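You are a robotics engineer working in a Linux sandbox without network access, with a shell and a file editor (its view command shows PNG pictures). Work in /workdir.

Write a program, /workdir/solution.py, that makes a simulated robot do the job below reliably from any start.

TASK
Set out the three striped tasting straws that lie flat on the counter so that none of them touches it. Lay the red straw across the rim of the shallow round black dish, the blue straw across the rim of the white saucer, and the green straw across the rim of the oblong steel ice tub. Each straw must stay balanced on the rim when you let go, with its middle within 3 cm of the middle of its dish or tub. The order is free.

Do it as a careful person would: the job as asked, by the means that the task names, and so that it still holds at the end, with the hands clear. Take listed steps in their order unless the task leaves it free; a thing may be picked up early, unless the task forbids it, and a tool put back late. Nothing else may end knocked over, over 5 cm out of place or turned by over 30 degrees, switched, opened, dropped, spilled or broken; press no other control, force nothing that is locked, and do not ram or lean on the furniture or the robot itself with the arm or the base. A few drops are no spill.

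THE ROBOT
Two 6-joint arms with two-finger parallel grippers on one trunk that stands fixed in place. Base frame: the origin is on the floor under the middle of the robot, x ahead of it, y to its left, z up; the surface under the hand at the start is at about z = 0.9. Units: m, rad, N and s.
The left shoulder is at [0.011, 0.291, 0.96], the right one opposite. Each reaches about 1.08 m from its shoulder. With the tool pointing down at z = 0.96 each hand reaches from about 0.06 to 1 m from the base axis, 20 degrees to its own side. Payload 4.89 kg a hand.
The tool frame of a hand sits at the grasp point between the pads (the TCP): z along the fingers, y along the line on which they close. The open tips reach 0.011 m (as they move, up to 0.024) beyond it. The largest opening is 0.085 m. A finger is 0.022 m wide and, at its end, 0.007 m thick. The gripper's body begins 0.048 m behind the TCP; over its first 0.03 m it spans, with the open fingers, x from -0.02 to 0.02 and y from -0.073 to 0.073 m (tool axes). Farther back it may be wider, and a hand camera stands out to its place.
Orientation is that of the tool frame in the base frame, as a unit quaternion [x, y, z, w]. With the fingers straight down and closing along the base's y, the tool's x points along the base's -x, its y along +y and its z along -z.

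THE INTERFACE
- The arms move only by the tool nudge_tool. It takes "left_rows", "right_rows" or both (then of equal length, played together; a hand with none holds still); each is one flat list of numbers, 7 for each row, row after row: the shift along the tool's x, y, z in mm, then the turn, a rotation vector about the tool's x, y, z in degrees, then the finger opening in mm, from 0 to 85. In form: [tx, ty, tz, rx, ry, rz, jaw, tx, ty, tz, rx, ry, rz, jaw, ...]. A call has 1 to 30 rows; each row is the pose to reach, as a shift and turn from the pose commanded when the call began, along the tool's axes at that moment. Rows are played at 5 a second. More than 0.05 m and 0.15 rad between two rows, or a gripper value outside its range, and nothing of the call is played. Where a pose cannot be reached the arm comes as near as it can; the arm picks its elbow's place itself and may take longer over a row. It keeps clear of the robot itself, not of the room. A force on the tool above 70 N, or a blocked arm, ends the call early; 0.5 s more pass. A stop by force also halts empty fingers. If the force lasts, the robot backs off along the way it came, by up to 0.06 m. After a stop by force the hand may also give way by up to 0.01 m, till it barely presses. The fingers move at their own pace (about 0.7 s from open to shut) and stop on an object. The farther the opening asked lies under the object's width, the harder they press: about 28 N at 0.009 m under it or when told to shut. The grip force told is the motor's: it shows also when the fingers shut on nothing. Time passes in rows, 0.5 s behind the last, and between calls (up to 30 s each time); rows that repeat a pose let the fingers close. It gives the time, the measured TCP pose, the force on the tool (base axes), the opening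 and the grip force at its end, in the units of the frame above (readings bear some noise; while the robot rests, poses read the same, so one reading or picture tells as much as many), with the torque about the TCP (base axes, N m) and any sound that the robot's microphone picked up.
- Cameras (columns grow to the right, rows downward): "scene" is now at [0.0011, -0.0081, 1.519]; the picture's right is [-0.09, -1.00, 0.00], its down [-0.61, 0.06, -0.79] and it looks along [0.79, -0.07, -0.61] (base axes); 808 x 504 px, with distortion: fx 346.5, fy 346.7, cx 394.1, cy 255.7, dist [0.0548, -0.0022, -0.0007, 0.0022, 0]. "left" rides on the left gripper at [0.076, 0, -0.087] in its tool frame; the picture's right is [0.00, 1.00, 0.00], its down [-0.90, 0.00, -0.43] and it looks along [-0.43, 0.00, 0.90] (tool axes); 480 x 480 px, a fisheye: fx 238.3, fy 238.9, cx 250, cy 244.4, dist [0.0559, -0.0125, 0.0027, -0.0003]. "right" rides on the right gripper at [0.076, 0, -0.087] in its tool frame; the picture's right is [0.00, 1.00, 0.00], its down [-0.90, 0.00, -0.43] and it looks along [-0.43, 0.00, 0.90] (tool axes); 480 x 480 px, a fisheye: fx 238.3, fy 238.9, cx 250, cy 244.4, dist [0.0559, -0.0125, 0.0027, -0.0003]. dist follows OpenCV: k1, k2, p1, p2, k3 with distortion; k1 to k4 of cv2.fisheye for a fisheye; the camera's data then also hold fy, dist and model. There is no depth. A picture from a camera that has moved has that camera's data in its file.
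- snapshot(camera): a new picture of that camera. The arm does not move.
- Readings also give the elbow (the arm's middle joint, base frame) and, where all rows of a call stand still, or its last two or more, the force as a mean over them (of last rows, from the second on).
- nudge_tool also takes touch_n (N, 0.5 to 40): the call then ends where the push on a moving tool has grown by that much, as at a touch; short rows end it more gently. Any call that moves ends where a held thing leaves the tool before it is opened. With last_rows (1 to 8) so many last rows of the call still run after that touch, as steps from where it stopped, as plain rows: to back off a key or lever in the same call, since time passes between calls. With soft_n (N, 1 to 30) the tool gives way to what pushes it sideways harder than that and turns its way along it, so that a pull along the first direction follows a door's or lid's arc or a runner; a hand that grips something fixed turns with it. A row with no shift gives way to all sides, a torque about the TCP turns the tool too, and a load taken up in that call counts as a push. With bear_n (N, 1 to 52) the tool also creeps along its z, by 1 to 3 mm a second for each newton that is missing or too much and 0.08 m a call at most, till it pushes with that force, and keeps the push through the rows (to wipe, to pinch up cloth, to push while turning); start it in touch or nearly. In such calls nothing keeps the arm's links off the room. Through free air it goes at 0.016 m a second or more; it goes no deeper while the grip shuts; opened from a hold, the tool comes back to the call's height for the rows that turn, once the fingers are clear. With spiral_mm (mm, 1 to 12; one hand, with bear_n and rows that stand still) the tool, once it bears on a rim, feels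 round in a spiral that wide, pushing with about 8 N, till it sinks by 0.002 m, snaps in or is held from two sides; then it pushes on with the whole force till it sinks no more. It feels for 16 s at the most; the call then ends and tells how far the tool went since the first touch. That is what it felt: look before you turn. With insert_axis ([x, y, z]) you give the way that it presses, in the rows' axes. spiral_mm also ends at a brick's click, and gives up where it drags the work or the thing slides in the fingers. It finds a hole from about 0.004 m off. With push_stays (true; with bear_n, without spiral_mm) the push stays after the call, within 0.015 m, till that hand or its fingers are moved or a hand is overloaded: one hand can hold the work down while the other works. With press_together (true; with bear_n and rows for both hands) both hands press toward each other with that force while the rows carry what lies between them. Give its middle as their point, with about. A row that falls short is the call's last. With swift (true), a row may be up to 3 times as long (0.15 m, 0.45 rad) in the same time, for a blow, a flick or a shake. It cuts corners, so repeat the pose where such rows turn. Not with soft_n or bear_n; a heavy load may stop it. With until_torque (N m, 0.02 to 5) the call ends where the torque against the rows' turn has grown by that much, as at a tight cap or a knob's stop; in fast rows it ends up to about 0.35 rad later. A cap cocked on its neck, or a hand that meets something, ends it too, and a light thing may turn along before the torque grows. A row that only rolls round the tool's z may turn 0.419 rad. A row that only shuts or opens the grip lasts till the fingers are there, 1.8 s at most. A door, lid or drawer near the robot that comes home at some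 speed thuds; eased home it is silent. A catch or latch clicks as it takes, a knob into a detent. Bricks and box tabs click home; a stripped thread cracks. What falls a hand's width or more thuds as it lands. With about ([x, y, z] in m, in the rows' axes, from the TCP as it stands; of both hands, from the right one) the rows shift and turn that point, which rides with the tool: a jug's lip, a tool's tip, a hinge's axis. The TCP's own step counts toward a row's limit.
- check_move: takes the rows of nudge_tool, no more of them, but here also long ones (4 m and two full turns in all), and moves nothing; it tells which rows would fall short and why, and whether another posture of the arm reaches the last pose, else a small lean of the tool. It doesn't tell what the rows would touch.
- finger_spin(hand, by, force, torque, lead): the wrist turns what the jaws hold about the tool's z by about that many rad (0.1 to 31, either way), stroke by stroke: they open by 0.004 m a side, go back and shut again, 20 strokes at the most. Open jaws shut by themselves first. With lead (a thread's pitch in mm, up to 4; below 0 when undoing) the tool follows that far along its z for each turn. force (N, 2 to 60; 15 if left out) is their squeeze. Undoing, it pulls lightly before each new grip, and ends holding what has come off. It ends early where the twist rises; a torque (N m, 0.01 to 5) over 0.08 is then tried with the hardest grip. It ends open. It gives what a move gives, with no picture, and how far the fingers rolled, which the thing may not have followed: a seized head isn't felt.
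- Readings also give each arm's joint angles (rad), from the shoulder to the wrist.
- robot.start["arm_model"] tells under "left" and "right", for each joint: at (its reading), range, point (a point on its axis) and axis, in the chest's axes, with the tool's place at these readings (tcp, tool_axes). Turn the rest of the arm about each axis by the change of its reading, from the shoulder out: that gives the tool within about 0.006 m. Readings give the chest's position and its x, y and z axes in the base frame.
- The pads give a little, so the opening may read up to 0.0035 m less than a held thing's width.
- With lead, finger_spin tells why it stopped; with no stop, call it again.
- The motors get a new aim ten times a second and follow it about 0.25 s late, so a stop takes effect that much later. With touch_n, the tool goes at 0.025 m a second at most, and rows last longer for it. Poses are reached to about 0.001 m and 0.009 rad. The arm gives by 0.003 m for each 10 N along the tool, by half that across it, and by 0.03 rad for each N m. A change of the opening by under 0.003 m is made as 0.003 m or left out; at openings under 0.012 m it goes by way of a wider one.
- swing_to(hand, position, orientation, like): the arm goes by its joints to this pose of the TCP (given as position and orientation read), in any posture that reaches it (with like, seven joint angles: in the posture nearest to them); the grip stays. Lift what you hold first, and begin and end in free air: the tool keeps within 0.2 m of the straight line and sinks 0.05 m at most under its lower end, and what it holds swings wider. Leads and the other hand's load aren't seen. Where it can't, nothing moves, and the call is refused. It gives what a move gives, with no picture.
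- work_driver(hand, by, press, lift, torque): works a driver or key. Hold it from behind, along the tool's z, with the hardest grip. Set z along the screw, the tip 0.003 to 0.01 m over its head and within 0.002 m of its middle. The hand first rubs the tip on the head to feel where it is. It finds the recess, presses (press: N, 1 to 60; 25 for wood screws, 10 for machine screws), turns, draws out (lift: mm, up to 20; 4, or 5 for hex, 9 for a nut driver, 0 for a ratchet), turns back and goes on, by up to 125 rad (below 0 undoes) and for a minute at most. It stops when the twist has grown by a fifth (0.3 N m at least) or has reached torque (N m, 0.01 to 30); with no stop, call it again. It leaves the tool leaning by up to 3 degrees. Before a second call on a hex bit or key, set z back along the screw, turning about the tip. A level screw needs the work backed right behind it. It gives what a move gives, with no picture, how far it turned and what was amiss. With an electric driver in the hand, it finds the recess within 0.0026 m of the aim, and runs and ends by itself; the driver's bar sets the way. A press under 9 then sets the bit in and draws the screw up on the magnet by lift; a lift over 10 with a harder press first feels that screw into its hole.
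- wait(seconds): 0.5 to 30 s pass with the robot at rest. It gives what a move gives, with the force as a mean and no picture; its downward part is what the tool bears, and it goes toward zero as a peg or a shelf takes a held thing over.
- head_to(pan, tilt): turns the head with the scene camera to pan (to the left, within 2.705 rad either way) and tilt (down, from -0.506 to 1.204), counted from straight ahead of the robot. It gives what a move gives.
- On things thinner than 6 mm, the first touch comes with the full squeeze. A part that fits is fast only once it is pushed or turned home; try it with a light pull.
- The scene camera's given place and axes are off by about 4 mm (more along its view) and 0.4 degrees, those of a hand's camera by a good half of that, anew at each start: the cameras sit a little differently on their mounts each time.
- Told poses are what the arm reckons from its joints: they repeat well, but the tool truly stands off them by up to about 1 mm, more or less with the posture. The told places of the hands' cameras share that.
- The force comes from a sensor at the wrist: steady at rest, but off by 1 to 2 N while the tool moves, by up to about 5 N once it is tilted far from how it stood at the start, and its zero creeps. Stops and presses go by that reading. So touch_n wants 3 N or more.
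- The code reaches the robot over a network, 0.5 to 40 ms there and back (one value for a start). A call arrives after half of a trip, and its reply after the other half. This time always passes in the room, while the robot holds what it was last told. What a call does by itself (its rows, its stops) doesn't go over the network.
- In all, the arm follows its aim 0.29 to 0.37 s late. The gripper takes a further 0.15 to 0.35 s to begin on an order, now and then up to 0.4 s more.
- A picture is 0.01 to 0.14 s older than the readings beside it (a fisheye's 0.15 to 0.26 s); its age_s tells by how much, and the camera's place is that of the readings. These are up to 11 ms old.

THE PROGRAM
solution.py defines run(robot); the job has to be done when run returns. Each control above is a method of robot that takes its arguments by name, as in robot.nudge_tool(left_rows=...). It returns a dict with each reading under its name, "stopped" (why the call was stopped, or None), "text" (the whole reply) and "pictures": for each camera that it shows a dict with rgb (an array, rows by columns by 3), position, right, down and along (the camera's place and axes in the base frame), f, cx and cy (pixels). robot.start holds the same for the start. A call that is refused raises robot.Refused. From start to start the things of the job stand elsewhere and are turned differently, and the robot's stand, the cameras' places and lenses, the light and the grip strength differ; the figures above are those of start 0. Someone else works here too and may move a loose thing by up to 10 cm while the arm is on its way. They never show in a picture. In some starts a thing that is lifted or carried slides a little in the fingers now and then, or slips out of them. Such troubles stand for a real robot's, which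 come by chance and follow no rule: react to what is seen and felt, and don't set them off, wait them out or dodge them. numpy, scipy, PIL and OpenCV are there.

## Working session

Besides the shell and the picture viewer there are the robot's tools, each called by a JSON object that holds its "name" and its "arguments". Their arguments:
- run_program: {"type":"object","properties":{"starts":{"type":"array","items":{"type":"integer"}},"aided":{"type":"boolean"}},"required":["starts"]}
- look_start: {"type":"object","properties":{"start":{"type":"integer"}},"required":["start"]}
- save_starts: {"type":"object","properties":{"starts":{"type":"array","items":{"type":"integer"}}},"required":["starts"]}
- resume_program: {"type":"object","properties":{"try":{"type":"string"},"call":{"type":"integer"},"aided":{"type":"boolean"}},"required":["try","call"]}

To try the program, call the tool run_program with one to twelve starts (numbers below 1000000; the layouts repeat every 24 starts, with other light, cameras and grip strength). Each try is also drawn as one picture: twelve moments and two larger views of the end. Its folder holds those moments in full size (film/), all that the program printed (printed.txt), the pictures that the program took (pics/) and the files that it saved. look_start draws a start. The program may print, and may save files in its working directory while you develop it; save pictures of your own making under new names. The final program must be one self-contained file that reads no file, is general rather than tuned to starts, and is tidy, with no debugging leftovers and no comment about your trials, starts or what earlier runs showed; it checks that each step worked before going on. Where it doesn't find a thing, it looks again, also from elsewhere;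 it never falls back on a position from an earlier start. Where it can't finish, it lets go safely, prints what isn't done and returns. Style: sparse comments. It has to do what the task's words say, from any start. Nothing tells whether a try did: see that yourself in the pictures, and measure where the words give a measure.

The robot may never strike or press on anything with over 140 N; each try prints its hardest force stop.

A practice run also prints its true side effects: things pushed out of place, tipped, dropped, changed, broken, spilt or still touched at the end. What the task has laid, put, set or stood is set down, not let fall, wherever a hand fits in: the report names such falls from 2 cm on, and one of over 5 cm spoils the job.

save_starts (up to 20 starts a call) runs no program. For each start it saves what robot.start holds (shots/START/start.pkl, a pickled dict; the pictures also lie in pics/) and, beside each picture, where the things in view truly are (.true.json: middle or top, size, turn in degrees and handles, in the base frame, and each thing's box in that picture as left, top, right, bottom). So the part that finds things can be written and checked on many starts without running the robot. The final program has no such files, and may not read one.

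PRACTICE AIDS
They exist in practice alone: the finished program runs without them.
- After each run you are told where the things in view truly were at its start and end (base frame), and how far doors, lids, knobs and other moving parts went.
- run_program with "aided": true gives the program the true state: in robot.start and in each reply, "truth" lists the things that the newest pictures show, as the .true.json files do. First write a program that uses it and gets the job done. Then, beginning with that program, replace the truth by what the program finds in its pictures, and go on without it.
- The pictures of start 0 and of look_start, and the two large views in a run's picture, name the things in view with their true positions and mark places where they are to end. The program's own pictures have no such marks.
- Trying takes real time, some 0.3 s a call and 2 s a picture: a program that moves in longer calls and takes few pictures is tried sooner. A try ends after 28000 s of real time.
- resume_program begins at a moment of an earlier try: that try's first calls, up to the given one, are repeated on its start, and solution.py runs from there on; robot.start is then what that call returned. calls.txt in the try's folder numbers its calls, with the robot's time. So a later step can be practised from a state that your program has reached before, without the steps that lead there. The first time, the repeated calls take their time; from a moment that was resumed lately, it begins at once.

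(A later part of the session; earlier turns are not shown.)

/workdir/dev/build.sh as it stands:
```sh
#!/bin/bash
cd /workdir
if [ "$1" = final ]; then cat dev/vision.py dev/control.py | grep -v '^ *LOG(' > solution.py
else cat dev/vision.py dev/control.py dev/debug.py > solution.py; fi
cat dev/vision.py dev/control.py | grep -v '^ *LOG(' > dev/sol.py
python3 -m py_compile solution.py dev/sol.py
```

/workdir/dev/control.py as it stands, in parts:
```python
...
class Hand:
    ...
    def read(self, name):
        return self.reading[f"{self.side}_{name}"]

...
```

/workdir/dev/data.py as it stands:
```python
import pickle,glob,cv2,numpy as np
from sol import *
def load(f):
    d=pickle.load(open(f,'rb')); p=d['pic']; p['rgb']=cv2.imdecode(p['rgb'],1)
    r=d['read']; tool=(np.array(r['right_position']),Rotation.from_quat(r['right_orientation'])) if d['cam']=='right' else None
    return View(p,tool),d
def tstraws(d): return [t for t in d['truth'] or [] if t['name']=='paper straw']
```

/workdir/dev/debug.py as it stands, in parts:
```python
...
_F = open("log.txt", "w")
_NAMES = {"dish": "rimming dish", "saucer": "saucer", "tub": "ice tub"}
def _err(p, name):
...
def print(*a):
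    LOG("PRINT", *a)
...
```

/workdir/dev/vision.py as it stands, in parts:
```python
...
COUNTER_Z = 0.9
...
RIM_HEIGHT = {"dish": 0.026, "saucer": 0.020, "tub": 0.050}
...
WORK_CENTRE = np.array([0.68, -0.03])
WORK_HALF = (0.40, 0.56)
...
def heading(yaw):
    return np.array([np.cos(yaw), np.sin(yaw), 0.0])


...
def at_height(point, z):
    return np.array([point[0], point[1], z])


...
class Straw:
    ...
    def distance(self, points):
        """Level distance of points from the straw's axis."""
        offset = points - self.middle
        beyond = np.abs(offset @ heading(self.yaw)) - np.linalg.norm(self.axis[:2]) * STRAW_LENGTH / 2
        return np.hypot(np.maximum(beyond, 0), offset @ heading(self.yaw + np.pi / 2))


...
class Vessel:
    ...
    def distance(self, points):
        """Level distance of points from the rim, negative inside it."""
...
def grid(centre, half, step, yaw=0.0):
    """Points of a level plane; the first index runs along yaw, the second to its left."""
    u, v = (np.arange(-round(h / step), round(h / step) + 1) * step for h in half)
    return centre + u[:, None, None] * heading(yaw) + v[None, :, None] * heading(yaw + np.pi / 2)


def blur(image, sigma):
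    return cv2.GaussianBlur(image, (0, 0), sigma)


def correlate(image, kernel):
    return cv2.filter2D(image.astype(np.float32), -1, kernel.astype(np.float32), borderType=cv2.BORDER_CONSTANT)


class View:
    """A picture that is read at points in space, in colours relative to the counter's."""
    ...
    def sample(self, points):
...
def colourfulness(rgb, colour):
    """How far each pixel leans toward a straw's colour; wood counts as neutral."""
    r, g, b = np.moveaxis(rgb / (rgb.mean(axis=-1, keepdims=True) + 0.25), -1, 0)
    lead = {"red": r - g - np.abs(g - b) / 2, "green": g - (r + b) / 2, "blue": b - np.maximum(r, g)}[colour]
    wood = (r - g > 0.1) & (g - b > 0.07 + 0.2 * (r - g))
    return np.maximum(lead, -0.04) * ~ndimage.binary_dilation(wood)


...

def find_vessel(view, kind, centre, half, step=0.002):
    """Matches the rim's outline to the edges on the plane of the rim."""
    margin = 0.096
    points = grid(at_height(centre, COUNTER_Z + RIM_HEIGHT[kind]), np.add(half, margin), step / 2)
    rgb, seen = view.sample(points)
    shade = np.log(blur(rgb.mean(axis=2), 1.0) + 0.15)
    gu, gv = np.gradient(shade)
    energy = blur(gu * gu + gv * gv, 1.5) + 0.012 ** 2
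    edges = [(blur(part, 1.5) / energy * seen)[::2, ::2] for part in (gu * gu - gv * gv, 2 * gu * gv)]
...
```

```bash
cd /workdir; cat runs/005_start5/log.txt; cat runs/007_start14/log.txt | head -70
```

```text
11 c5 p1 overview red:S[0.624 -0.070 0.9030 y90.0 p0.0 s0.05 e(4 -4 0)] blue:S[0.502 -0.124 0.9030 y90.0 p0.0 s0.06 e(4 -3 0)] green:S[0.652 -0.306 0.9030 y90.0 p0.0 s0.04 e(4 -4 0)] dish:V[0.874 -0.064 y0 s0.81 e(6 -2)] saucer:V[0.870 -0.268 y0 s0.86 e(4 -2)] tub:V[0.506 0.158 y102 s0.67 e(-9 -5)]
20 c8 p2 locate blue S[0.498 -0.122 0.9024 y89.8 p0.2 s1.00 e(0 -1 -1)]
23 c12 p3 hover blue S[0.498 -0.121 0.9041 y89.6 p0.1 s1.00 e(-0 -0 1)] True [ 0.     -0.0011  0.    ]
23 c12 p3 grip [0. 0. 0.] (S[0.622 -0.067 0.9035 y89.8 p-0.1 s1.00 e(2 -1 0)] S[0.641 -0.175 0.9175 y92.2 p4.2 s0.36 e(21 -109 14)])
29 c14 p3 touch True [ 0.498  -0.121   0.8999] 1.5000 [ 0.4978 -0.1211  0.9041]
32 c16 p3 gripped [ 0.4981 -0.121   0.8999] 0.7000 0.0056 6.6000
41 c21 p4 INHAND [ 0.   0.3 21.2] (0.9740 0.9800) -90.0000 0
41 c21 p4 held S[0.870 -0.267 0.9767 y-90.4 p-0.1 s1.00 e(-0 0 -0)] [-0.0437  0.356  -3.0232] [1.     0.007  0.0018] 0.0056 5.9000
41 c21 p4 over saucer V[0.866 -0.268 y0 s0.84 e(0 -2)] [-90.   0.]
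47 c24 p4 down 0.0016 0.5000
49 c25 p4 down 0.0006 0.6000
50 c26 p4 down -0.0002 1.7000
50 c26 p4 rim -0.0002 1.7000
57 c32 p5 locate blue S[0.865 -0.268 0.9208 y89.8 p0.0 s1.00 e(0 -0 -2)]
57 c32 p5 is_laid saucer V[0.867 -0.266 y0 s0.77 e(1 -0)]
57 c32 p5 PRINT blue done
60 c35 p6 locate red S[0.620 -0.067 0.9018 y89.8 p0.1 s1.00 e(-0 -1 -1)]
64 c39 p7 hover red S[0.620 -0.066 0.9030 y89.7 p0.1 s1.00 e(0 -0 -0)] True [ 0.     -0.0012  0.0012]
64 c39 p7 grip [0. 0. 0.] ()
73 c44 p7 touch True [ 0.6197 -0.0664  0.8998] 0.8000 [ 0.62   -0.0661  0.903 ]
76 c46 p7 gripped [ 0.6197 -0.0664  0.8997] 0.6000 0.0056 6.3000
84 c52 p8 INHAND [-0.4  0.1 21.7] (0.9740 0.9810) -90.0000 7
84 c52 p8 held S[0.874 -0.065 0.9770 y-90.4 p-0.3 s1.00 e(0 -1 -0)] [ 0.172   0.0777 -2.7368] [0.9999 0.0082 0.0064] 0.0056 6.0000
84 c52 p8 over dish V[0.870 -0.066 y0 s0.87 e(2 -4)] [-90.   7.]
89 c55 p8 down 0.0024 0.2000
91 c56 p8 down 0.0014 -0.2000
92 c57 p8 down 0.0005 0.5000
94 c58 p8 down 0.0000 2.4000
94 c58 p8 rim 0.0000 2.4000
101 c67 p9 locate red S[0.870 -0.066 0.9275 y90.0 p0.0 s1.00 e(1 -0 -1)]
101 c67 p9 is_laid dish V[0.870 -0.064 y0 s0.88 e(2 -2)]
101 c67 p9 PRINT red done
104 c70 p10 locate green S[0.648 -0.303 0.9012 y89.8 p-0.1 s1.00 e(0 -1 -2)]
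108 c74 p11 hover green S[0.648 -0.302 0.9029 y89.6 p0.0 s1.00 e(0 -0 -0)] True [ 0.     -0.0012  0.0014]
108 c74 p11 grip [0. 0. 0.] ()
113 c76 p11 touch True [ 0.6485 -0.3015  0.8996] 0.8000 [ 0.6483 -0.3021  0.9029]
116 c78 p11 gripped [ 0.6486 -0.3014  0.8996] 0.5000 0.0056 6.3000
126 c83 p12 INHAND [ 0.9  0.4 21.4] (0.9760 0.9820) -138.0000 0
126 c83 p12 held S[0.504 0.157 0.9786 y-138.0 p-0.1 s1.00 e(0 -0 -0)] [ 0.6631  0.1755 -2.7292] [1.     0.0058 0.0016] 0.0056 6.6000
126 c83 p12 over tub V[0.514 0.162 y102 s0.63 e(-1 -1)] [-138.   -0.]
131 c86 p12 down 0.0013 -0.3000
132 c87 p12 down 0.0005 -0.1000
134 c88 p12 down -0.0004 -0.5000
135 c89 p12 down -0.0004 2.2000
135 c89 p12 rim -0.0004 2.2000
142 c95 p13 locate green S[0.514 0.162 0.9509 y41.5 p0.1 s1.00 e(-0 -1 -2)]
142 c95 p13 is_laid tub V[0.516 0.162 y102 s0.77 e(1 -1)]
142 c95 p13 PRINT green done
147 c97 p14 overview red:None blue:S[0.898 -0.274 0.9030 y90.0 p0.0 s0.05 e(33 -6 -20)] green:S[0.560 0.169 0.9030 y42.0 p0.0 s0.05 e(46 6 -50)] dish:V[0.872 -0.064 y0 s0.66 e(4 -2)] saucer:V[0.872 -0.270 y0 s0.75 e(6 -4)] tub:V[0.666 0.204 y90 s0.60 e(151 41)]cat: runs/007_start14/log.txt: No such file or directory
```

```bash
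cd /workdir; ls runs/007_start14 runs/006_start14; cat runs/007_start14/printed.txt | head -60; sed -n '/^def run/,$p' runs/007_start14/solution.py | tail -60; ls runs/005_start6/pics | head
```

```text
runs/006_start14:
calls.txt
film
film.png
printed.txt
solution.py

runs/007_start14:
calls.txt
film
film.png
pics
printed.txt
solution.py
0 |5.5: 6.1/3 6.1/0 6.1/0 6.1/0 6.1/0 |5: 5.3/5 6.1/0 6.1/0 6.1/0 6.1/0 |4.5: 5.3/4 5.3/5 5.3/5 5.3/5 5.3/4 |4: 3.4/25
1 |5.5: 6.1/1 6.1/0 5.7/3 6.1/0 5.7/2 |5: 5.3/4 5.7/2 5.7/0 5.7/2 5.3/4 |4.5: 5.3/5 5.3/5 5.3/4 5.3/4 5.3/5 |4: 3.4/25
2 |5.5: 6.5/0 5.7/2 5.7/1 6.5/0 6.1/0 |5: 5.3/5 6.1/0 5.7/1 5.3/3 6.8/0 |4.5: 3.4/25
def run(robot):
    Job(robot).run()

def run(robot):
    job=Job(robot); job.prepare(); h=job.hand
    S=[t for t in robot.start['truth'] if 'straw' in t['name']]
    def go(j,n=1):
        h.jaw=j; h.rest(n); return h.read('grip_width')*1000,h.read('grasp_force')
    for k,t in enumerate(S):
        h.rise(.96); h.move(at_height(t['centre'],.96),orientation(USUAL_YAW)); h.move(at_height(t['centre'],.91),orientation(USUAL_YAW),.02,.001)
        h.shift(-.013*UP,.001,touch_n=3); h.shift(.0004*UP,.002)
        o=f'{k}'; stop=False
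        for j in (5.5,5,4.5,4,3,2,1):
            o+=f' |{j}:'
            for _ in range(5 if j>=4 else 1):
                go(9 if k==1 else 14)
                if k==2:
                    h.reading=robot.nudge_tool(right_rows=[v for q in np.linspace(13,j,12) for v in (0,0,0,0,0,0,float(q))])
                w,f=go(j,3); o+=f' {w:.1f}/{f:.0f}'
                if f>18: stop=True;break
            if stop: break
        print(o); go(14)
    h.rise(.96)
000_left.json
000_left.png
000_right.json
000_right.png
000_scene.json
000_scene.png
006_scene.json
006_scene.png
010_right.json
010_right.png
```

```bash
cd /workdir/dev; cat > c1.py <<'E'
from data import *
ims=[]
for r in ['004_start1','004_start9','005_start2','005_start3','005_start4','005_start5','005_start6','005_start14']:
    v,d=load(f'../runs/{r}/s001.pkl')
    im=np.asarray(d['pic']['rgb'])[110:330,230:560]
    ims.append(cv2.resize(im,None,fx=2,fy=2,interpolation=cv2.INTER_CUBIC))
cv2.imwrite('t.png',np.vstack([np.hstack(ims[i:i+2]) for i in (4,6)])[...,::-1])
E
python3 c1.py
```

```text
(no output)
```

View /workdir/dev/t.png

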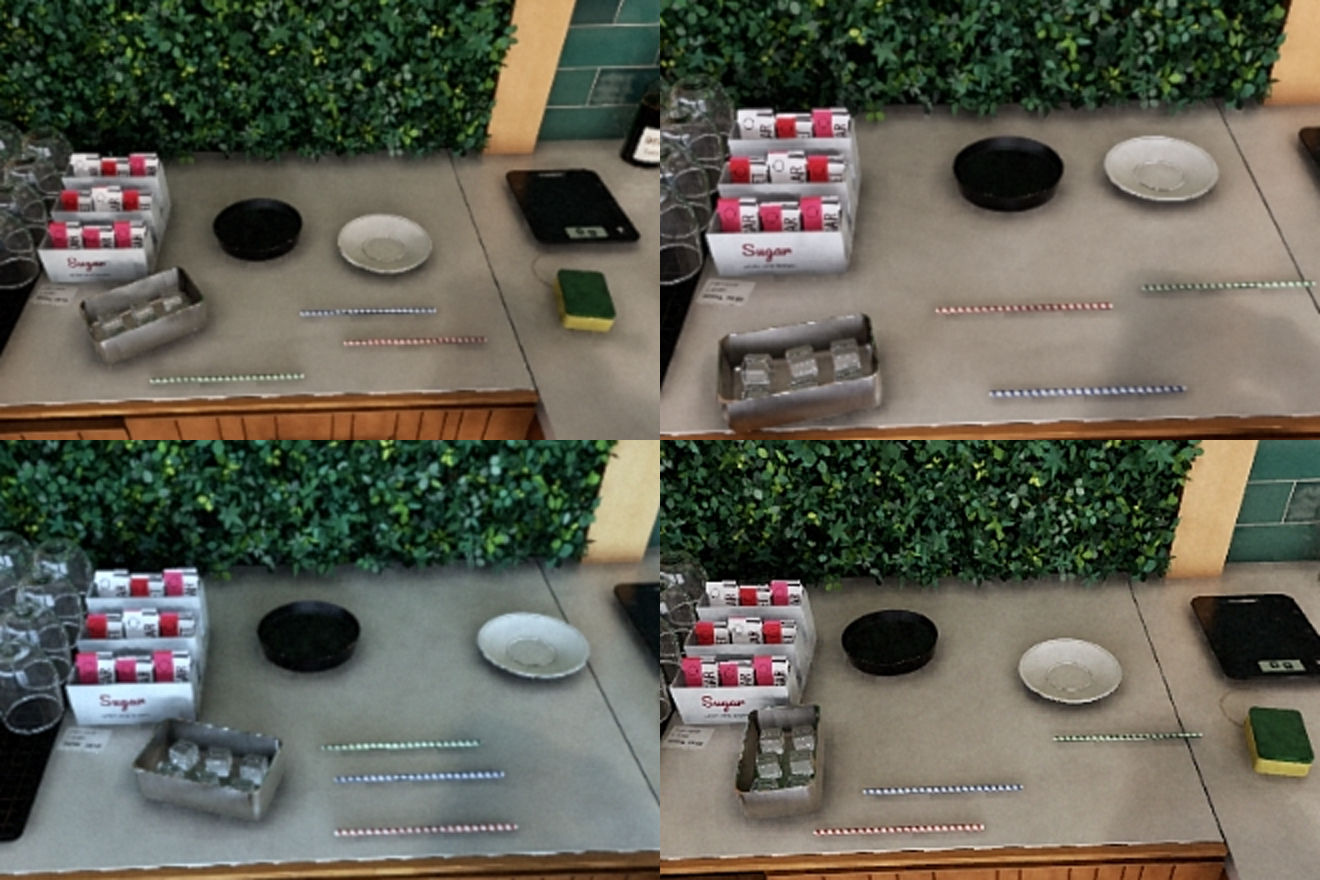

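```bash
cd /workdir/dev; cat > c2.py <<'E'
from data import *
import json
for s in range(20):
    T=json.load(open(f'../shots/{s}/pics/000_scene.true.json'))['things']
    if s==0:
        for t in T: print(t['name'],t.get('centre'),t.get('size'),t.get('yaw'))
    g={t['name']:t for t in T}
    tub,dish,sau=g['ice tub'],g['rimming dish'],g['saucer']
    cad=[t for t in T if 'caddy' in t['name']][0]
    def cd(p):
        o=p-np.array(cad['centre']); y=np.radians(cad['yaw'])
        u=np.abs(o@heading(y))-cad['size'][0]/2; v=np.abs(o@heading(y+np.pi/2))-cad['size'][1]/2
        return np.hypot(np.maximum(u,0),np.maximum(v,0))+np.minimum(np.maximum(u,v),0)
    def line(c,y): return np.array(c)+np.outer(np.linspace(-.0985,.0985,21),heading(y))
    ty=np.radians(tub['yaw'])
    print(s,'tubyaw',tub['yaw'],[int(1000*cd(line(tub['centre'],ty+np.radians(a))).min()) for a in (60,90,120,0)],'dish-caddy',int(1000*cd(line(dish['centre'],np.pi/2)).min()),'dish-saucer',np.round(np.subtract(dish['centre'],sau['centre'])[:2],2),'dish-tub',int(1000*Vessel('tub',np.array(tub['centre']),ty).distance(line(dish['centre'],np.pi/2)).min()))
E
python3 c2.py | cut -c1-140; python3 - <<'E'
import sys; sys.path.insert(0,'/workdir/dev')
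from data import *
ims=[]
for r in ['005_start2','005_start3','005_start4','005_start5']:
    for n in (12,13):
        try: v,d=load(f'/workdir/runs/{r}/s0{n}.pkl')
        except: continue
        ims.append(np.asarray(d['pic']['rgb'])[40:400,60:440])
cv2.imwrite('/workdir/dev/t.png',np.vstack([np.hstack(ims[i::2]) for i in (0,1)])[...,::-1])
E
```

```text
paper straw [0.627, -0.022, 0.903] [0.197, 0.006, 0.006] -90.0
rimming dish [0.745, -0.02, 0.913] [0.148, 0.144, 0.026] 20.0
paper straw [0.551, -0.218, 0.903] [0.197, 0.006, 0.006] -90.0
saucer [0.855, -0.236, 0.91] [0.15, 0.148, 0.02] 115.0
paper straw [0.587, -0.023, 0.903] [0.197, 0.006, 0.006] -90.0
ice tub [0.522, 0.197, 0.925] [0.15, 0.09, 0.05] 51.0
ice cube [0.479, 0.175, 0.917] [0.026, 0.026, 0.026] 59.0
ice cube [0.51, 0.15, 0.917] [0.026, 0.026, 0.026] 51.0
ice cube [0.506, 0.209, 0.917] [0.026, 0.026, 0.026] 54.0
ice cube [0.538, 0.184, 0.917] [0.026, 0.026, 0.026] 62.0
ice cube [0.534, 0.244, 0.917] [0.026, 0.026, 0.026] 39.0
ice cube [0.565, 0.219, 0.917] [0.026, 0.026, 0.026] 37.0
sugar sachet [0.72, 0.165, 0.939] None None
sweetener sachet [0.728, 0.165, 0.94] None None
sponge [0.61, -0.5, 0.916] None None
sugar sachet [0.719, 0.212, 0.936] None NoneTraceback (most recent call last):
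  File "/workdir/dev/c2.py", line 9, in <module>
    cad=[t for t in T if 'caddy' in t['name']][0]
        ~~~~~~~~~~~~~~~~~~~~~~~~~~~~~~~~~~~~~~^^^
IndexError: list index out of range
```

View /workdir/dev/t.png

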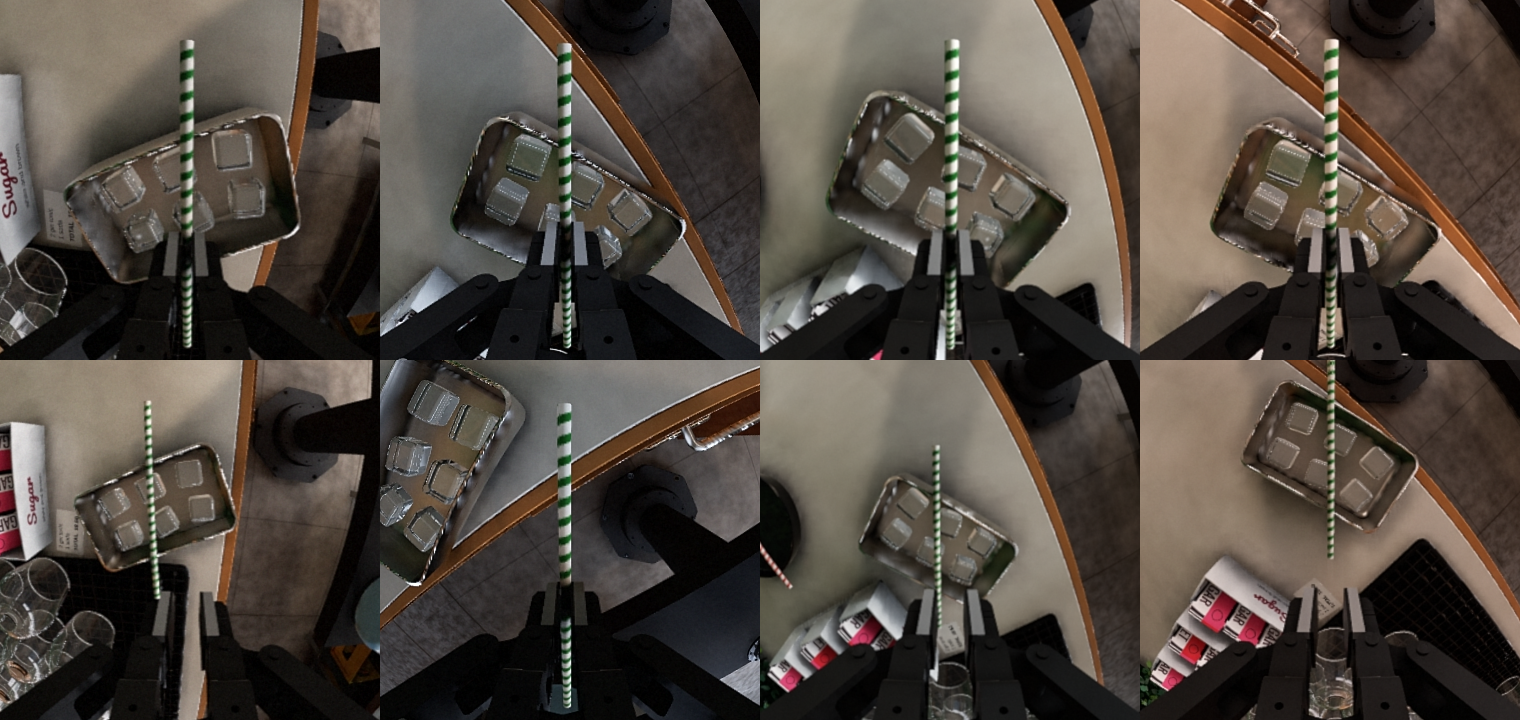

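```bash
cd /workdir/dev; grep -n -A14 'locate green' ../runs/005_start3/log.txt | head -20 | cut -c1-170; python3 - <<'E'
import json,numpy as np
for s in range(20):
    T=json.load(open(f'/workdir/shots/{s}/pics/000_scene.true.json'))['things']
    g={t['name']:t for t in T}
    sa=np.array([t['centre'] for t in T if 'sachet' in t['name']])
    f=lambda t:'%.2f %.2f'%tuple(t['centre'][:2])
    print(s,'tub',f(g['ice tub']),int(g['ice tub']['yaw']),'dish',f(g['rimming dish']),'sau',f(g['saucer']),'sach',sa[:,:2].min(0).round(2) if len(sa) else '','|',' , '.join(f(t) for t in T if 'straw' in t['name']))
E
```

```text
33:97 c64 p10 locate green S[0.540 -0.121 0.9021 y90.0 p-0.2 s1.00 e(1 -6 -1)]
34-101 c68 p11 hover green S[0.539 -0.120 0.9028 y89.8 p-0.2 s1.00 e(0 -5 -0)] True [0.     0.0015 0.0005]
35-101 c68 p11 grip [0. 0. 0.] (S[0.711 0.048 0.9305 y88.5 p-0.1 s0.77 e(2 -5 2)])
36-107 c70 p11 touch True [ 0.5386 -0.12    0.8997] 1.1000 [ 0.5392 -0.1202  0.9028]
37-110 c72 p11 gripped [ 0.5386 -0.12    0.8997] 0.7000 0.0057 6.1000
38-118 c77 p12 INHAND [-4.9 -0.2 21.8] (0.9740 0.9810) -129.0000 5
39-118 c77 p12 held S[0.471 0.256 0.9774 y-129.2 p0.5 s1.00 e(-3 -4 0)] [ 0.1241  0.0374 -3.1423] [ 1.      0.002  -0.0072] 0.0057 6.7000
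40-118 c77 p12 over tub V[0.360 0.216 y87 s0.64 e(-116 -49)] [-129.   -0.]
41-123 c80 p13 INHAND [-5.2 -0.1 21. ] (0.9750 0.9830) -33.0000 6
42-123 c80 p13 held S[0.360 0.215 0.9766 y-33.0 p3.1 s0.45 e(4 -3 -2)] [-0.4351 -0.0262 -1.0712] [ 0.9988  0.0044 -0.0496] 0.0057 6.6000
43-123 c80 p13 over tub V[0.474 0.260 y108 s0.76 e(-2 -5)] [-33.   0.]
44-127 c83 p14 INHAND [-4.9  0.2 21.4] (0.9740 0.9820) -132.0000 6
45-127 c83 p14 held S[0.474 0.260 0.9781 y-132.2 p0.6 s1.00 e(-3 -4 0)] [-0.2111 -0.0208 -3.2012] [ 1.      0.0043 -0.0058] 0.0057 6.8000
46-127 c83 p14 over tub V[0.466 0.258 y111 s0.66 e(-10 -7)] [-132.   -0.]
47-132 c86 p14 down 0.0016 0.1000
--
52:143 c97 p15 locate green S[0.466 0.258 0.9513 y48.2 p-0.1 s1.00 e(-3 -4 -2)]
53-143 c97 p15 is_laid tub V[0.474 0.260 y111 s0.71 e(-2 -5)]
54-143 c97 p15 PRINT green done
55-148 c99 p16 overview red:None blue:S[0.836 -0.178 0.9030 y90.0 p0.0 s0.03 e(19 -19 -20)] green:S[0.499 0.268 0.9030 y48.0 p0.0 s0.05 e(30 6 -50)] dish:V[0.698 0.048 y0
0 tub 0.52 0.20 51 dish 0.74 -0.02 sau 0.85 -0.24 sach [0.72 0.16] | 0.63 -0.02 , 0.55 -0.22 , 0.59 -0.02
1 tub 0.58 0.23 -162 dish 0.80 0.01 sau 0.93 -0.22 sach [0.77 0.22] | 0.53 0.03 , 0.68 -0.25 , 0.64 -0.23
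2 tub 0.55 0.23 -156 dish 0.66 -0.26 sau 0.92 -0.30 sach [0.72 0.16] | 0.51 -0.18 , 0.55 -0.21 , 0.49 -0.32
3 tub 0.48 0.27 112 dish 0.71 0.06 sau 0.82 -0.15 sach [0.67 0.26] | 0.45 -0.07 , 0.58 -0.09 , 0.54 -0.12
4 tub 0.59 0.22 -60 dish 0.80 0.08 sau 0.75 -0.13 sach [0.72 0.26] | 0.55 -0.15 , 0.61 -0.09 , 0.49 0.10
5 tub 0.52 0.16 101 dish 0.87 -0.06 sau 0.87 -0.27 sach [0.72 0.16] | 0.62 -0.07 , 0.50 -0.12 , 0.65 -0.30
6 tub 0.58 0.11 71 dish 0.85 -0.01 sau 0.81 -0.32 sach  | 0.50 -0.13 , 0.58 -0.13 , 0.63 -0.12
7 tub 0.54 0.27 147 dish 0.76 0.03 sau 0.93 -0.20 sach [0.72 0.26] | 0.49 -0.10 , 0.57 -0.11 , 0.60 -0.14
8 tub 0.46 0.25 115 dish 0.76 0.01 sau 0.71 -0.20 sach [0.67 0.22] | 0.43 0.04 , 0.56 -0.04 , 0.49 -0.20
9 tub 0.58 0.16 1 dish 0.78 -0.10 sau 0.89 -0.32 sach [0.72 0.16] | 0.48 -0.16 , 0.56 -0.25 , 0.57 -0.20
10 tub 0.53 0.23 104 dish 0.79 0.01 sau 0.74 -0.26 sach [0.67 0.22] | 0.57 -0.10 , 0.44 -0.02 , 0.64 -0.12
11 tub 0.52 0.14 153 dish 0.83 0.07 sau 0.76 -0.26 sach  | 0.48 -0.12 , 0.51 -0.13 , 0.59 -0.27
12 tub 0.56 0.10 -146 dish 0.92 -0.18 sau 0.72 -0.30 sach [0.72 0.16] | 0.55 -0.08 , 0.51 -0.13 , 0.72 -0.02
13 tub 0.58 0.18 7 dish 0.78 -0.01 sau 0.68 -0.29 sach [0.72 0.16] | 0.50 -0.06 , 0.63 -0.04 , 0.53 -0.25
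14 tub 0.59 0.23 -174 dish 0.85 0.12 sau 0.77 -0.15 sach [0.72 0.26] | 0.49 0.08 , 0.55 0.03 , 0.64 -0.21
15 tub 0.59 0.20 -4 dish 0.83 0.04 sau 0.86 -0.18 sach [0.77 0.22] | 0.63 0.01 , 0.69 -0.14 , 0.66 -0.22
16 tub 0.50 0.27 94 dish 0.82 0.08 sau 0.90 -0.15 sach [0.72 0.26] | 0.55 -0.06 , 0.48 -0.11 , 0.66 0.07
17 tub 0.54 0.23 156 dish 0.83 0.05 sau 0.85 -0.24 sach [0.72 0.22] | 0.52 -0.06 , 0.48 -0.04 , 0.59 -0.02
18 tub 0.47 0.25 -90 dish 0.70 0.01 sau 0.60 -0.24 sach [0.67 0.22] | 0.46 -0.01 , 0.53 0.02 , 0.44 -0.16
19 tub 0.49 0.26 131 dish 0.81 0.00 sau 0.68 -0.25 sach [0.67 0.22] | 0.52 -0.17 , 0.49 -0.09 , 0.56 0.06
```

```bash
cd /workdir/dev; nproc; cat > c3.py <<'E'
from data import *
import json,sys
from multiprocessing import Pool
cv2.setNumThreads(1)
def views():
    L=[]
    for s in range(20):
        L+= [('shot',s,'scene'),('shot',s,'left')]
    L+=[('run',f,None) for f in sorted(glob.glob('../runs/*/s*.pkl')) if not('start6' in f and int(f[-7:-4])>16)]
    return L
def get(k):
    if k[0]=='shot':
        d=pickle.load(open(f'../shots/{k[1]}/start.pkl','rb'))
        tool=(np.array(d['left_position']),Rotation.from_quat(d['left_orientation'])) if k[2]=='left' else None
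        T=json.load(open(f'../shots/{k[1]}/pics/000_scene.true.json'))['things']
        return View(d['pictures'][k[2]],tool),T
    v,d=load(k[1]); T=d['truth'] or []
    if not any(t['name']=='ice tub' for t in T): T=pickle.load(open(k[1][:-7]+'001.pkl','rb'))['truth']
    return v,T
def cands(view,centre,half,step=0.002):
    kind='tub';margin=0.096
    points = grid(at_height(centre, COUNTER_Z + RIM_HEIGHT[kind]), np.add(half, margin), step / 2)
    rgb, seen = view.sample(points)
    shade = np.log(blur(rgb.mean(axis=2), 1.0) + 0.15)
    gu, gv = np.gradient(shade)
    energy = blur(gu * gu + gv * gv, 1.5) + 0.012 ** 2
    edges = [(blur(part, 1.5) / energy * seen)[::2, ::2] for part in (gu * gu - gv * gv, 2 * gu * gv)]
    points, rgb, seen,energy = points[::2, ::2], blur(rgb, 1.5)[::2, ::2], seen[::2, ::2],energy[::2,::2]
    stencil = grid(np.zeros(3), (margin, margin), step)
    ok=np.all(np.abs(points[..., :2] - centre[:2]) <= half, axis=2)
    grey=rgb.mean(axis=2); vivid=np.ptp(rgb, axis=2) > 0.15 + 0.3 * grey; pink=colourfulness(rgb,'red')>.15; rough=energy>2*.012**2
    M=[];P=[]
    yaws=np.radians(np.arange(0,180,3))
    for yaw in yaws:
        distance = Vessel(kind, np.zeros(3), yaw).distance(stencil)
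        nu, nv = np.gradient(distance, step)
        outline = np.exp(-0.5 * (distance / 0.0015) ** 2)
        side=np.round((np.arctan2(nv,nu)-yaw)/(np.pi/2))%4
        p=[]
        for s in range(4):
            o=outline*(side==s); o/=o.sum()
            p.append([correlate(edges[0], o * (nu * nu - nv * nv)) + correlate(edges[1], o * 2 * nu * nv),correlate(seen,o)])
        p=np.array(p);P.append(p)
        M.append(p[:,0].mean(0)/np.maximum(p[:,1].mean(0),.7)*ok)
    M=np.array(M); mx=(M==ndimage.maximum_filter(M,(9,11,11),mode='wrap'))&(M>.3)
    out=[]
    for a,r,c in sorted(zip(*np.nonzero(mx)),key=lambda i:-M[i])[:40]:
        V=Vessel(kind,points[r,c],yaws[a],M[a,r,c])
        w=np.s_[max(r-70,0):r+70,max(c-70,0):c+70]
        d=V.distance(points[w]); ins=(d<-.004)&seen[w]; ring=(d>.01)&(d<.04)&seen[w]
        if ins.sum()<50 or ring.sum()<50: continue
        plain=(~rough[w])&(grey[w]>.55)&(grey[w]<1.3)&~vivid[w]
        out.append((V,dict(sides=P[a][:,0,r,c],vis=P[a][:,1,r,c],dark=(grey[w]<.4)[ins].mean(),vdark=(grey[w]<.2)[ins].mean(),med=np.median(grey[w][ins]),bright=(grey[w]>1.25)[ins].mean(),vivid=vivid[w][ins].mean(),pink=pink[w][ins].mean(),rough=rough[w][ins].mean(),plain=plain[ring].mean())))
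    return out
def job(k):
    v,T=get(k); t=[t for t in T if t['name']=='ice tub'][0]
    if v.tool:
        if np.linalg.norm(v.eye[:2]-t['centre'][:2])>.33: return None
        c=cands(v,v.eye,(.2,.2))
    else: c=cands(v,WORK_CENTRE,WORK_HALF)
    return k,bool(v.tool),v.eye,t,c
if __name__=='__main__':
    with Pool() as p: R=[r for r in p.map(job,views(),1) if r]
    pickle.dump(R,open('cand.pkl','wb')); print(len(R))
E
time python3 c3.py
cat > c4.py <<'E'
from data import *
R=pickle.load(open('cand.pkl','rb'))
np.set_printoptions(precision=2,suppress=True,linewidth=200)
for hand in (False,True):
    Tt=[];F=[]
    for k,h,eye,t,C in R:
        if h!=hand: continue
        tr=[(V,f) for V,f in C if np.linalg.norm(V.middle[:2]-t['centre'][:2])<.018 and abs(np.sin(V.yaw-np.radians(t['yaw'])))<.15]
        if tr: Tt.append(tr[0])
        elif not h or np.linalg.norm(eye[:2]-t['centre'][:2])<.15: print('miss',k,eye)
        F+=[(V,f) for V,f in C if np.linalg.norm(V.middle[:2]-t['centre'][:2])>.03]
    print('hand',hand,len(Tt),len(F))
    for name,S in (('true',Tt),('false',F)):
        print(name,'score',np.percentile([V.score for V,f in S],[0,10,50,90,100]),'minside',np.percentile([(f['sides']+.5*(1-f['vis'])).min() for V,f in S],[0,10,50,90,100]))
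        print('   ',*[f"{n}{np.percentile([f[n] for V,f in S],[0,10,50,90,100])}" for n in ('dark','vdark','med','bright','vivid','pink','rough','plain')])
E
python3 c4.py
```

```text
2
133
hand False 35 1341
true score [0.49 0.58 0.67 0.78 0.82] minside [0.21 0.26 0.5  0.68 0.75]
    dark[0.06 0.11 0.18 0.26 0.33] vdark[0.   0.02 0.03 0.06 0.08] med[0.52 0.55 0.6  0.67 0.75] bright[0.   0.   0.01 0.05 0.08] vivid[0. 0. 0. 0. 0.] pink[0. 0. 0. 0. 0.] rough[0.84 0.92 0.98 0.99 1.  ] plain[0.13 0.27 0.44 0.56 0.65]
false score [0.43 0.45 0.48 0.56 0.68] minside [-0.36 -0.11  0.1   0.34  0.56]
    dark[0.   0.01 0.26 0.98 1.  ] vdark[0.   0.   0.01 0.92 1.  ] med[0.02 0.05 0.58 1.01 1.46] bright[0.   0.   0.   0.27 1.  ] vivid[0.   0.   0.24 1.   1.  ] pink[0.   0.   0.   0.24 0.45] rough[0.01 0.48 0.82 0.97 1.  ] plain[0.   0.02 0.17 0.59 0.9 ]
miss ('shot', 15, 'left') [0.45 0.19 1.21]
hand True 52 2806
true score [0.35 0.45 0.71 0.82 0.87] minside [0.36 0.47 0.55 0.7  0.8 ]
    dark[0.   0.07 0.21 0.29 0.38] vdark[0.   0.   0.04 0.09 0.16] med[0.48 0.55 0.65 0.79 0.91] bright[0.   0.   0.   0.02 0.18] vivid[0.   0.   0.   0.01 0.03] pink[0. 0. 0. 0. 0.] rough[0.81 0.87 0.96 0.98 0.99] plain[0.08 0.2  0.34 0.61 0.71]
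false score [0.3  0.31 0.37 0.48 0.73] minside [-0.5  -0.13  0.11  0.41  0.53]
    dark[0.   0.   0.33 0.85 1.  ] vdark[0.   0.   0.07 0.63 1.  ] med[0.02 0.09 0.53 0.99 1.54] bright[0.   0.   0.   0.06 0.96] vivid[0.   0.   0.   0.1  0.87] pink[0.   0.   0.   0.02 0.53] rough[0.   0.41 0.82 0.97 1.  ] plain[0.   0.02 0.16 0.49 1.  ]
real	4m58.474s
user	9m29.193s
sys	0m20.284s
```

```bash
cd /workdir/dev; cat > c5.py <<'E'
from data import *
R=pickle.load(open('cand.pkl','rb'))
np.set_printoptions(precision=2,suppress=True,linewidth=200)
def gate(f): return .38<f['med']<1.05 and f['vdark']<.25 and f['bright']<.25 and f['vivid']<.06 and f['pink']<.005 and f['rough']>.68
def sc(V,f):
    s=f['sides']+.3*(1-f['vis'])
    return (s.mean()+np.sort(s)[:2].mean())/2
for hand in (False,True):
    Tt=[];F=[]
    for k,h,eye,t,C in R:
        if h!=hand: continue
        C=sorted([(sc(V,f),V,f,k) for V,f in C if gate(f)],key=lambda c:-c[0])
        tr=[c for c in C if np.linalg.norm(c[1].middle[:2]-t['centre'][:2])<.018 and abs(np.sin(c[1].yaw-np.radians(t['yaw'])))<.15]
        Tt+=tr[:1]
        fa=[c for c in C if np.linalg.norm(c[1].middle[:2]-t['centre'][:2])>.03][:1]
        F+=[(*c,tr[0][0] if tr else 0,np.linalg.norm(c[1].middle[:2]-t['centre'][:2])) for c in fa]
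    print(hand,'true',np.sort([c[0] for c in Tt]))
    for c in sorted(F,key=lambda c:-c[0])[:8]: print('  F %.2f (true %.2f) d%.2f'%(c[0],c[4],c[5]),c[1].middle[:2],str(c[3][1])[-18:],c[2]['sides'],*[f"{n} {c[2][n]:.2f}" for n in('med','rough','plain')])
    for c in sorted(Tt,key=lambda c:c[0])[:5]: print('  T %.2f'%c[0],c[1].middle[:2],str(c[3][1])[-18:],c[2]['sides'],c[2]['vis'],*[f"{n} {c[2][n]:.2f}" for n in('med','rough','plain')])
E
python3 c5.py
```

```text
False true [0.42 0.43 0.47 0.47 0.5  0.5  0.52 0.52 0.52 0.53 0.57 0.57 0.58 0.59 0.6  0.6  0.61 0.61 0.63 0.63 0.63 0.64 0.65 0.67 0.67 0.68 0.69 0.7  0.71 0.73 0.74 0.75 0.76 0.77 0.79]
  F 0.58 (true 0.71) d0.03 [0.45 0.25] 05_start3/s001.pkl [0.7  0.55 0.73 0.53] med 0.62 rough 0.99 plain 0.39
  F 0.50 (true 0.64) d0.07 [0.59 0.25] 10 [0.61 0.57 0.55 0.4 ] med 0.92 rough 0.94 plain 0.12
  F 0.49 (true 0.60) d0.67 [ 0.57 -0.42] 18 [0.54 0.53 0.68 0.37] med 0.42 rough 0.72 plain 0.57
  F 0.49 (true 0.69) d0.05 [0.54 0.22] 1 [0.24 0.68 0.6  0.69] med 0.64 rough 0.99 plain 0.36
  F 0.48 (true 0.77) d0.04 [0.51 0.22] 2 [0.2  0.73 0.56 0.8 ] med 0.64 rough 0.99 plain 0.21
  F 0.47 (true 0.79) d0.04 [0.51 0.22] 05_start2/s001.pkl [0.14 0.76 0.61 0.79] med 0.63 rough 0.99 plain 0.27
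  F 0.47 (true 0.57) d0.61 [ 0.61 -0.38] 5_start14/s038.pkl [0.58 0.55 0.57 0.33] med 0.38 rough 0.72 plain 0.58
  F 0.47 (true 0.61) d0.03 [0.53 0.09] 12 [0.33 0.62 0.63 0.51] med 0.65 rough 0.95 plain 0.38
  T 0.42 [0.57 0.11] 05_start6/s001.pkl [0.71 0.49 0.59 0.21] [1. 1. 1. 1.] med 0.56 rough 0.98 plain 0.51
  T 0.43 [0.53 0.21] 0 [0.26 0.67 0.46 0.59] [1. 1. 1. 1.] med 0.58 rough 0.99 plain 0.29
  T 0.47 [0.53 0.14] 11 [0.33 0.52 0.48 0.8 ] [1. 1. 1. 1.] med 0.52 rough 0.93 plain 0.65
  T 0.47 [0.59 0.2 ] 15 [0.25 0.71 0.46 0.96] [1. 1. 1. 1.] med 0.55 rough 0.98 plain 0.44
  T 0.50 [0.5  0.28] 16 [0.92 0.4  0.79 0.36] [1. 1. 1. 1.] med 0.62 rough 0.97 plain 0.48
True true [0.35 0.36 0.37 0.37 0.38 0.39 0.42 0.43 0.43 0.44 0.46 0.48 0.49 0.5  0.5  0.5  0.52 0.52 0.53 0.54 0.55 0.56 0.57 0.59 0.6  0.61 0.62 0.63 0.64 0.64 0.65 0.66 0.66 0.67 0.68 0.68 0.68 0.69 0.7
 0.72 0.72 0.74 0.74 0.76 0.76 0.77 0.78 0.78 0.81 0.81 0.85 0.85]
  F 0.52 (true 0.50) d0.12 [0.36 0.31] 05_start3/s012.pkl [0.58 0.78 0.29 0.75] med 0.40 rough 0.98 plain 0.03
  F 0.52 (true 0.00) d0.33 [ 0.43 -0.19] 05_start6/s002.pkl [0.67 0.47 0.   0.65] med 0.89 rough 0.89 plain 0.14
  F 0.50 (true 0.43) d0.27 [0.31 0.2 ] 9 [0.41 0.95 0.4  0.58] med 0.46 rough 0.73 plain 0.13
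  F 0.50 (true 0.68) d0.25 [0.29 0.29] 0 [0.59 0.92 0.2  0.69] med 0.57 rough 0.72 plain 0.18
  F 0.48 (true 0.53) d0.13 [0.36 0.32] 05_start3/s014.pkl [0.51 0.78 0.27 0.7 ] med 0.40 rough 0.98 plain 0.07
  F 0.46 (true 0.00) d0.34 [ 0.43 -0.07] 5_start14/s006.pkl [0.9  0.22 0.   0.42] med 0.82 rough 0.77 plain 0.09
  F 0.45 (true 0.00) d0.34 [ 0.43 -0.07] 5_start14/s010.pkl [0.91 0.2  0.   0.42] med 0.81 rough 0.75 plain 0.11
  F 0.45 (true 0.00) d0.34 [ 0.43 -0.07] 5_start14/s002.pkl [0.92 0.21 0.   0.39] med 0.81 rough 0.75 plain 0.09
  T 0.35 [0.59 0.23] 5_start14/s016.pkl [ 0.34 -0.    0.    0.64] [0.81 0.   0.   1.  ] med 0.63 rough 0.98 plain 0.21
  T 0.36 [0.59 0.23] 5_start14/s018.pkl [0.4  0.   0.   0.61] [ 0.71  0.   -0.    0.96] med 0.66 rough 0.97 plain 0.21
  T 0.37 [0.59 0.22] 5_start14/s014.pkl [0.48 0.   0.   0.61] [ 0.82 -0.    0.01  1.  ] med 0.65 rough 0.98 plain 0.24
  T 0.37 [0.59 0.23] 5_start14/s020.pkl [0.46 0.   0.01 0.6 ] [ 0.74 -0.    0.02  1.  ] med 0.65 rough 0.98 plain 0.23
  T 0.38 [0.59 0.23] 5_start14/s024.pkl [0.52 0.   0.01 0.61] [0.75 0.   0.03 1.  ] med 0.65 rough 0.98 plain 0.20
```

```bash
cd /workdir/dev; cp vision.py vision_old.py; cp control.py control_old.py; python3 - <<'E'
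s=open('vision.py').read()
i=s.index('def find_vessel(')
s=s[:i]+'''def looks_like(kind, rgb, rough):
    """Whether the pixels inside an outline have a vessel's shade and texture."""
    grey = rgb.mean(axis=1)
    dark, bright = np.mean(grey < 0.4), np.mean(grey > 1.25)
    vivid = np.mean(np.ptp(rgb, axis=1) > 0.15 + 0.3 * grey)
    if kind == "dish":
        return dark > 0.6 and vivid < 0.15
    if kind == "saucer":
        return dark < 0.15 and vivid < 0.15
    return dark < 0.47 and bright < 0.25 and vivid < 0.08 and np.median(grey) < 1 and rough.mean() > 0.7


def find_vessel(view, kind, centre, half, least=0.5, step=0.002):
    """Matches the rim's outline to the edges on the plane of the rim."""
    margin = 0.096
    points = grid(at_height(centre, COUNTER_Z + RIM_HEIGHT[kind]), np.add(half, margin), step / 2)
    rgb, seen = view.sample(points)
    gu, gv = np.gradient(np.log(blur(rgb.mean(axis=2), 1.0) + 0.15))
    energy, grain = blur(gu * gu + gv * gv, 1.5), 0.012 ** 2
    edges = [(blur(part, 1.5) / (energy + grain) * seen)[::2, ::2] for part in (gu * gu - gv * gv, 2 * gu * gv)]
    points, rgb, seen, rough = (layer[::2, ::2] for layer in (points, blur(rgb, 1.5), seen, energy > grain))

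    stencil = grid(np.zeros(3), (margin, margin), step)
    yaws = np.radians(np.arange(0, 180, 3)) if kind == "tub" else [0.0]
    matches = []
    for yaw in yaws:
        distance = Vessel(kind, np.zeros(3), yaw).distance(stencil)
        nu, nv = np.gradient(distance, step)
        # Weighted so that short sides count as much as long ones.
        outline = np.exp(-0.5 * (distance / 0.0015) ** 2) * (nu * stencil[..., 0] + nv * stencil[..., 1])
        outline /= outline.sum()
        match = correlate(edges[0], outline * (nu * nu - nv * nv)) + correlate(edges[1], outline * 2 * nu * nv)
        matches.append(match / np.maximum(correlate(seen, outline), 0.7))
    score = np.max(matches, axis=0) * np.all(np.abs(points[..., :2] - centre[:2]) <= half, axis=2)
    peaks = zip(*np.nonzero((score > least) & (score == ndimage.maximum_filter(score, 11))))
    for peak in sorted(peaks, key=lambda p: -score[p]):
        vessel = Vessel(kind, points[peak], yaws[np.argmax([match[peak] for match in matches])], score[peak])
        inside = seen & (vessel.distance(points) < -0.004)
        if looks_like(kind, rgb[inside], rough[inside]):
            return vessel
    return None
'''
open('vision.py','w').write(s)
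E
./build.sh; cat > c6.py <<'E'
from c3 import *
N={"dish": "rimming dish", "saucer": "saucer", "tub": "ice tub"}
def job2(k):
    v,T=get(k); out=[]
    if k[0]=='run': T=T+pickle.load(open(k[1][:-7]+'001.pkl','rb'))['truth']
    for kind in N:
        t=[t for t in T if t['name']==N[kind]][0]; c=np.array(t['centre'])
        if not v.tool: mode='scene'; V=find_vessel(v,kind,WORK_CENTRE,WORK_HALF,.4)
        elif np.linalg.norm(v.tool[0][:2]-c[:2])<.025 and v.tool[0][2]<1.02: mode='low'; V=find_vessel(v,kind,c,(.01,.01),.3)
        elif np.linalg.norm(v.eye[:2]-c[:2])<.1: mode='top'; V=find_vessel(v,kind,v.eye,(.14,.14),.3)
        elif np.abs(v.eye[:2]-c[:2]).max()>.16: mode='none'; V=find_vessel(v,kind,v.eye,(.14,.14),.3)
        else: continue
        out.append((mode,kind,V.score if V else 0,np.linalg.norm(V.middle[:2]-c[:2]) if V else 9,k))
        if mode=='low':
            for r in (.03,.05,.08):
                for a in np.radians(t['yaw']+np.arange(0,360,45)):
                    V=find_vessel(v,kind,c+r*heading(a),(.01,.01),.3)
                    out.append(('shift',kind,V.score if V else 0,0,k))
    return out
if __name__=='__main__':
    with Pool() as p: R=sum(p.map(job2,views(),1),[])
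    np.set_printoptions(precision=2,suppress=True,linewidth=200)
    for m in('scene','top','low','none','shift'):
        for kind in N:
            S=[r for r in R if r[:2]==(m,kind)]; s=np.sort([r[2] for r in S])
            if m in('none','shift'): print(m,kind,len(s),s[-6:])
            else: print(m,kind,len(s),s[:6],'err',np.sort([r[3]*1000 for r in S])[-4:].round(),[r[4] for r in S if r[3]>.02])
E
time python3 c6.py
```

```text
scene dish 35 [0.5  0.62 0.64 0.66 0.67 0.67] err [14. 17. 20. 23.] [('shot', 12, 'scene')]
scene saucer 35 [0.   0.73 0.73 0.74 0.75 0.75] err [  11.   15.   17. 9000.] [('shot', 0, 'scene')]
scene tub 35 [0.5  0.5  0.54 0.57 0.6  0.6 ] err [ 9.  9. 10. 11.] []
top dish 4 [0.86 0.87 0.87 0.9 ] err [1. 3. 3. 8.] []
top saucer 8 [0.71 0.75 0.75 0.76 0.82 0.83] err [2. 3. 4. 7.] []
top tub 21 [0.7  0.7  0.71 0.72 0.72 0.72] err [4. 5. 5. 7.] []
low dish 7 [0.83 0.83 0.86 0.87 0.88 0.89] err [4. 4. 4. 9.] []
low saucer 7 [0.84 0.84 0.85 0.85 0.85 0.86] err [3. 4. 4. 9.] []
low tub 6 [0.65 0.66 0.69 0.7  0.71 0.73] err [4. 4. 6. 6.] []
none dish 157 [0.44 0.5  0.54 0.54 0.55 0.56]
none saucer 139 [0.46 0.48 0.49 0.49 0.54 0.55]
none tub 129 [0.54 0.56 0.58 0.6  0.6  0.63]
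shift dish 168 [0.57 0.58 0.59 0.59 0.66 0.69]
shift saucer 168 [0.45 0.48 0.54 0.54 0.57 0.65]
shift tub 144 [0.45 0.45 0.47 0.48 0.49 0.49]
real	1m52.336s
user	3m38.314s
sys	0m4.197s
```

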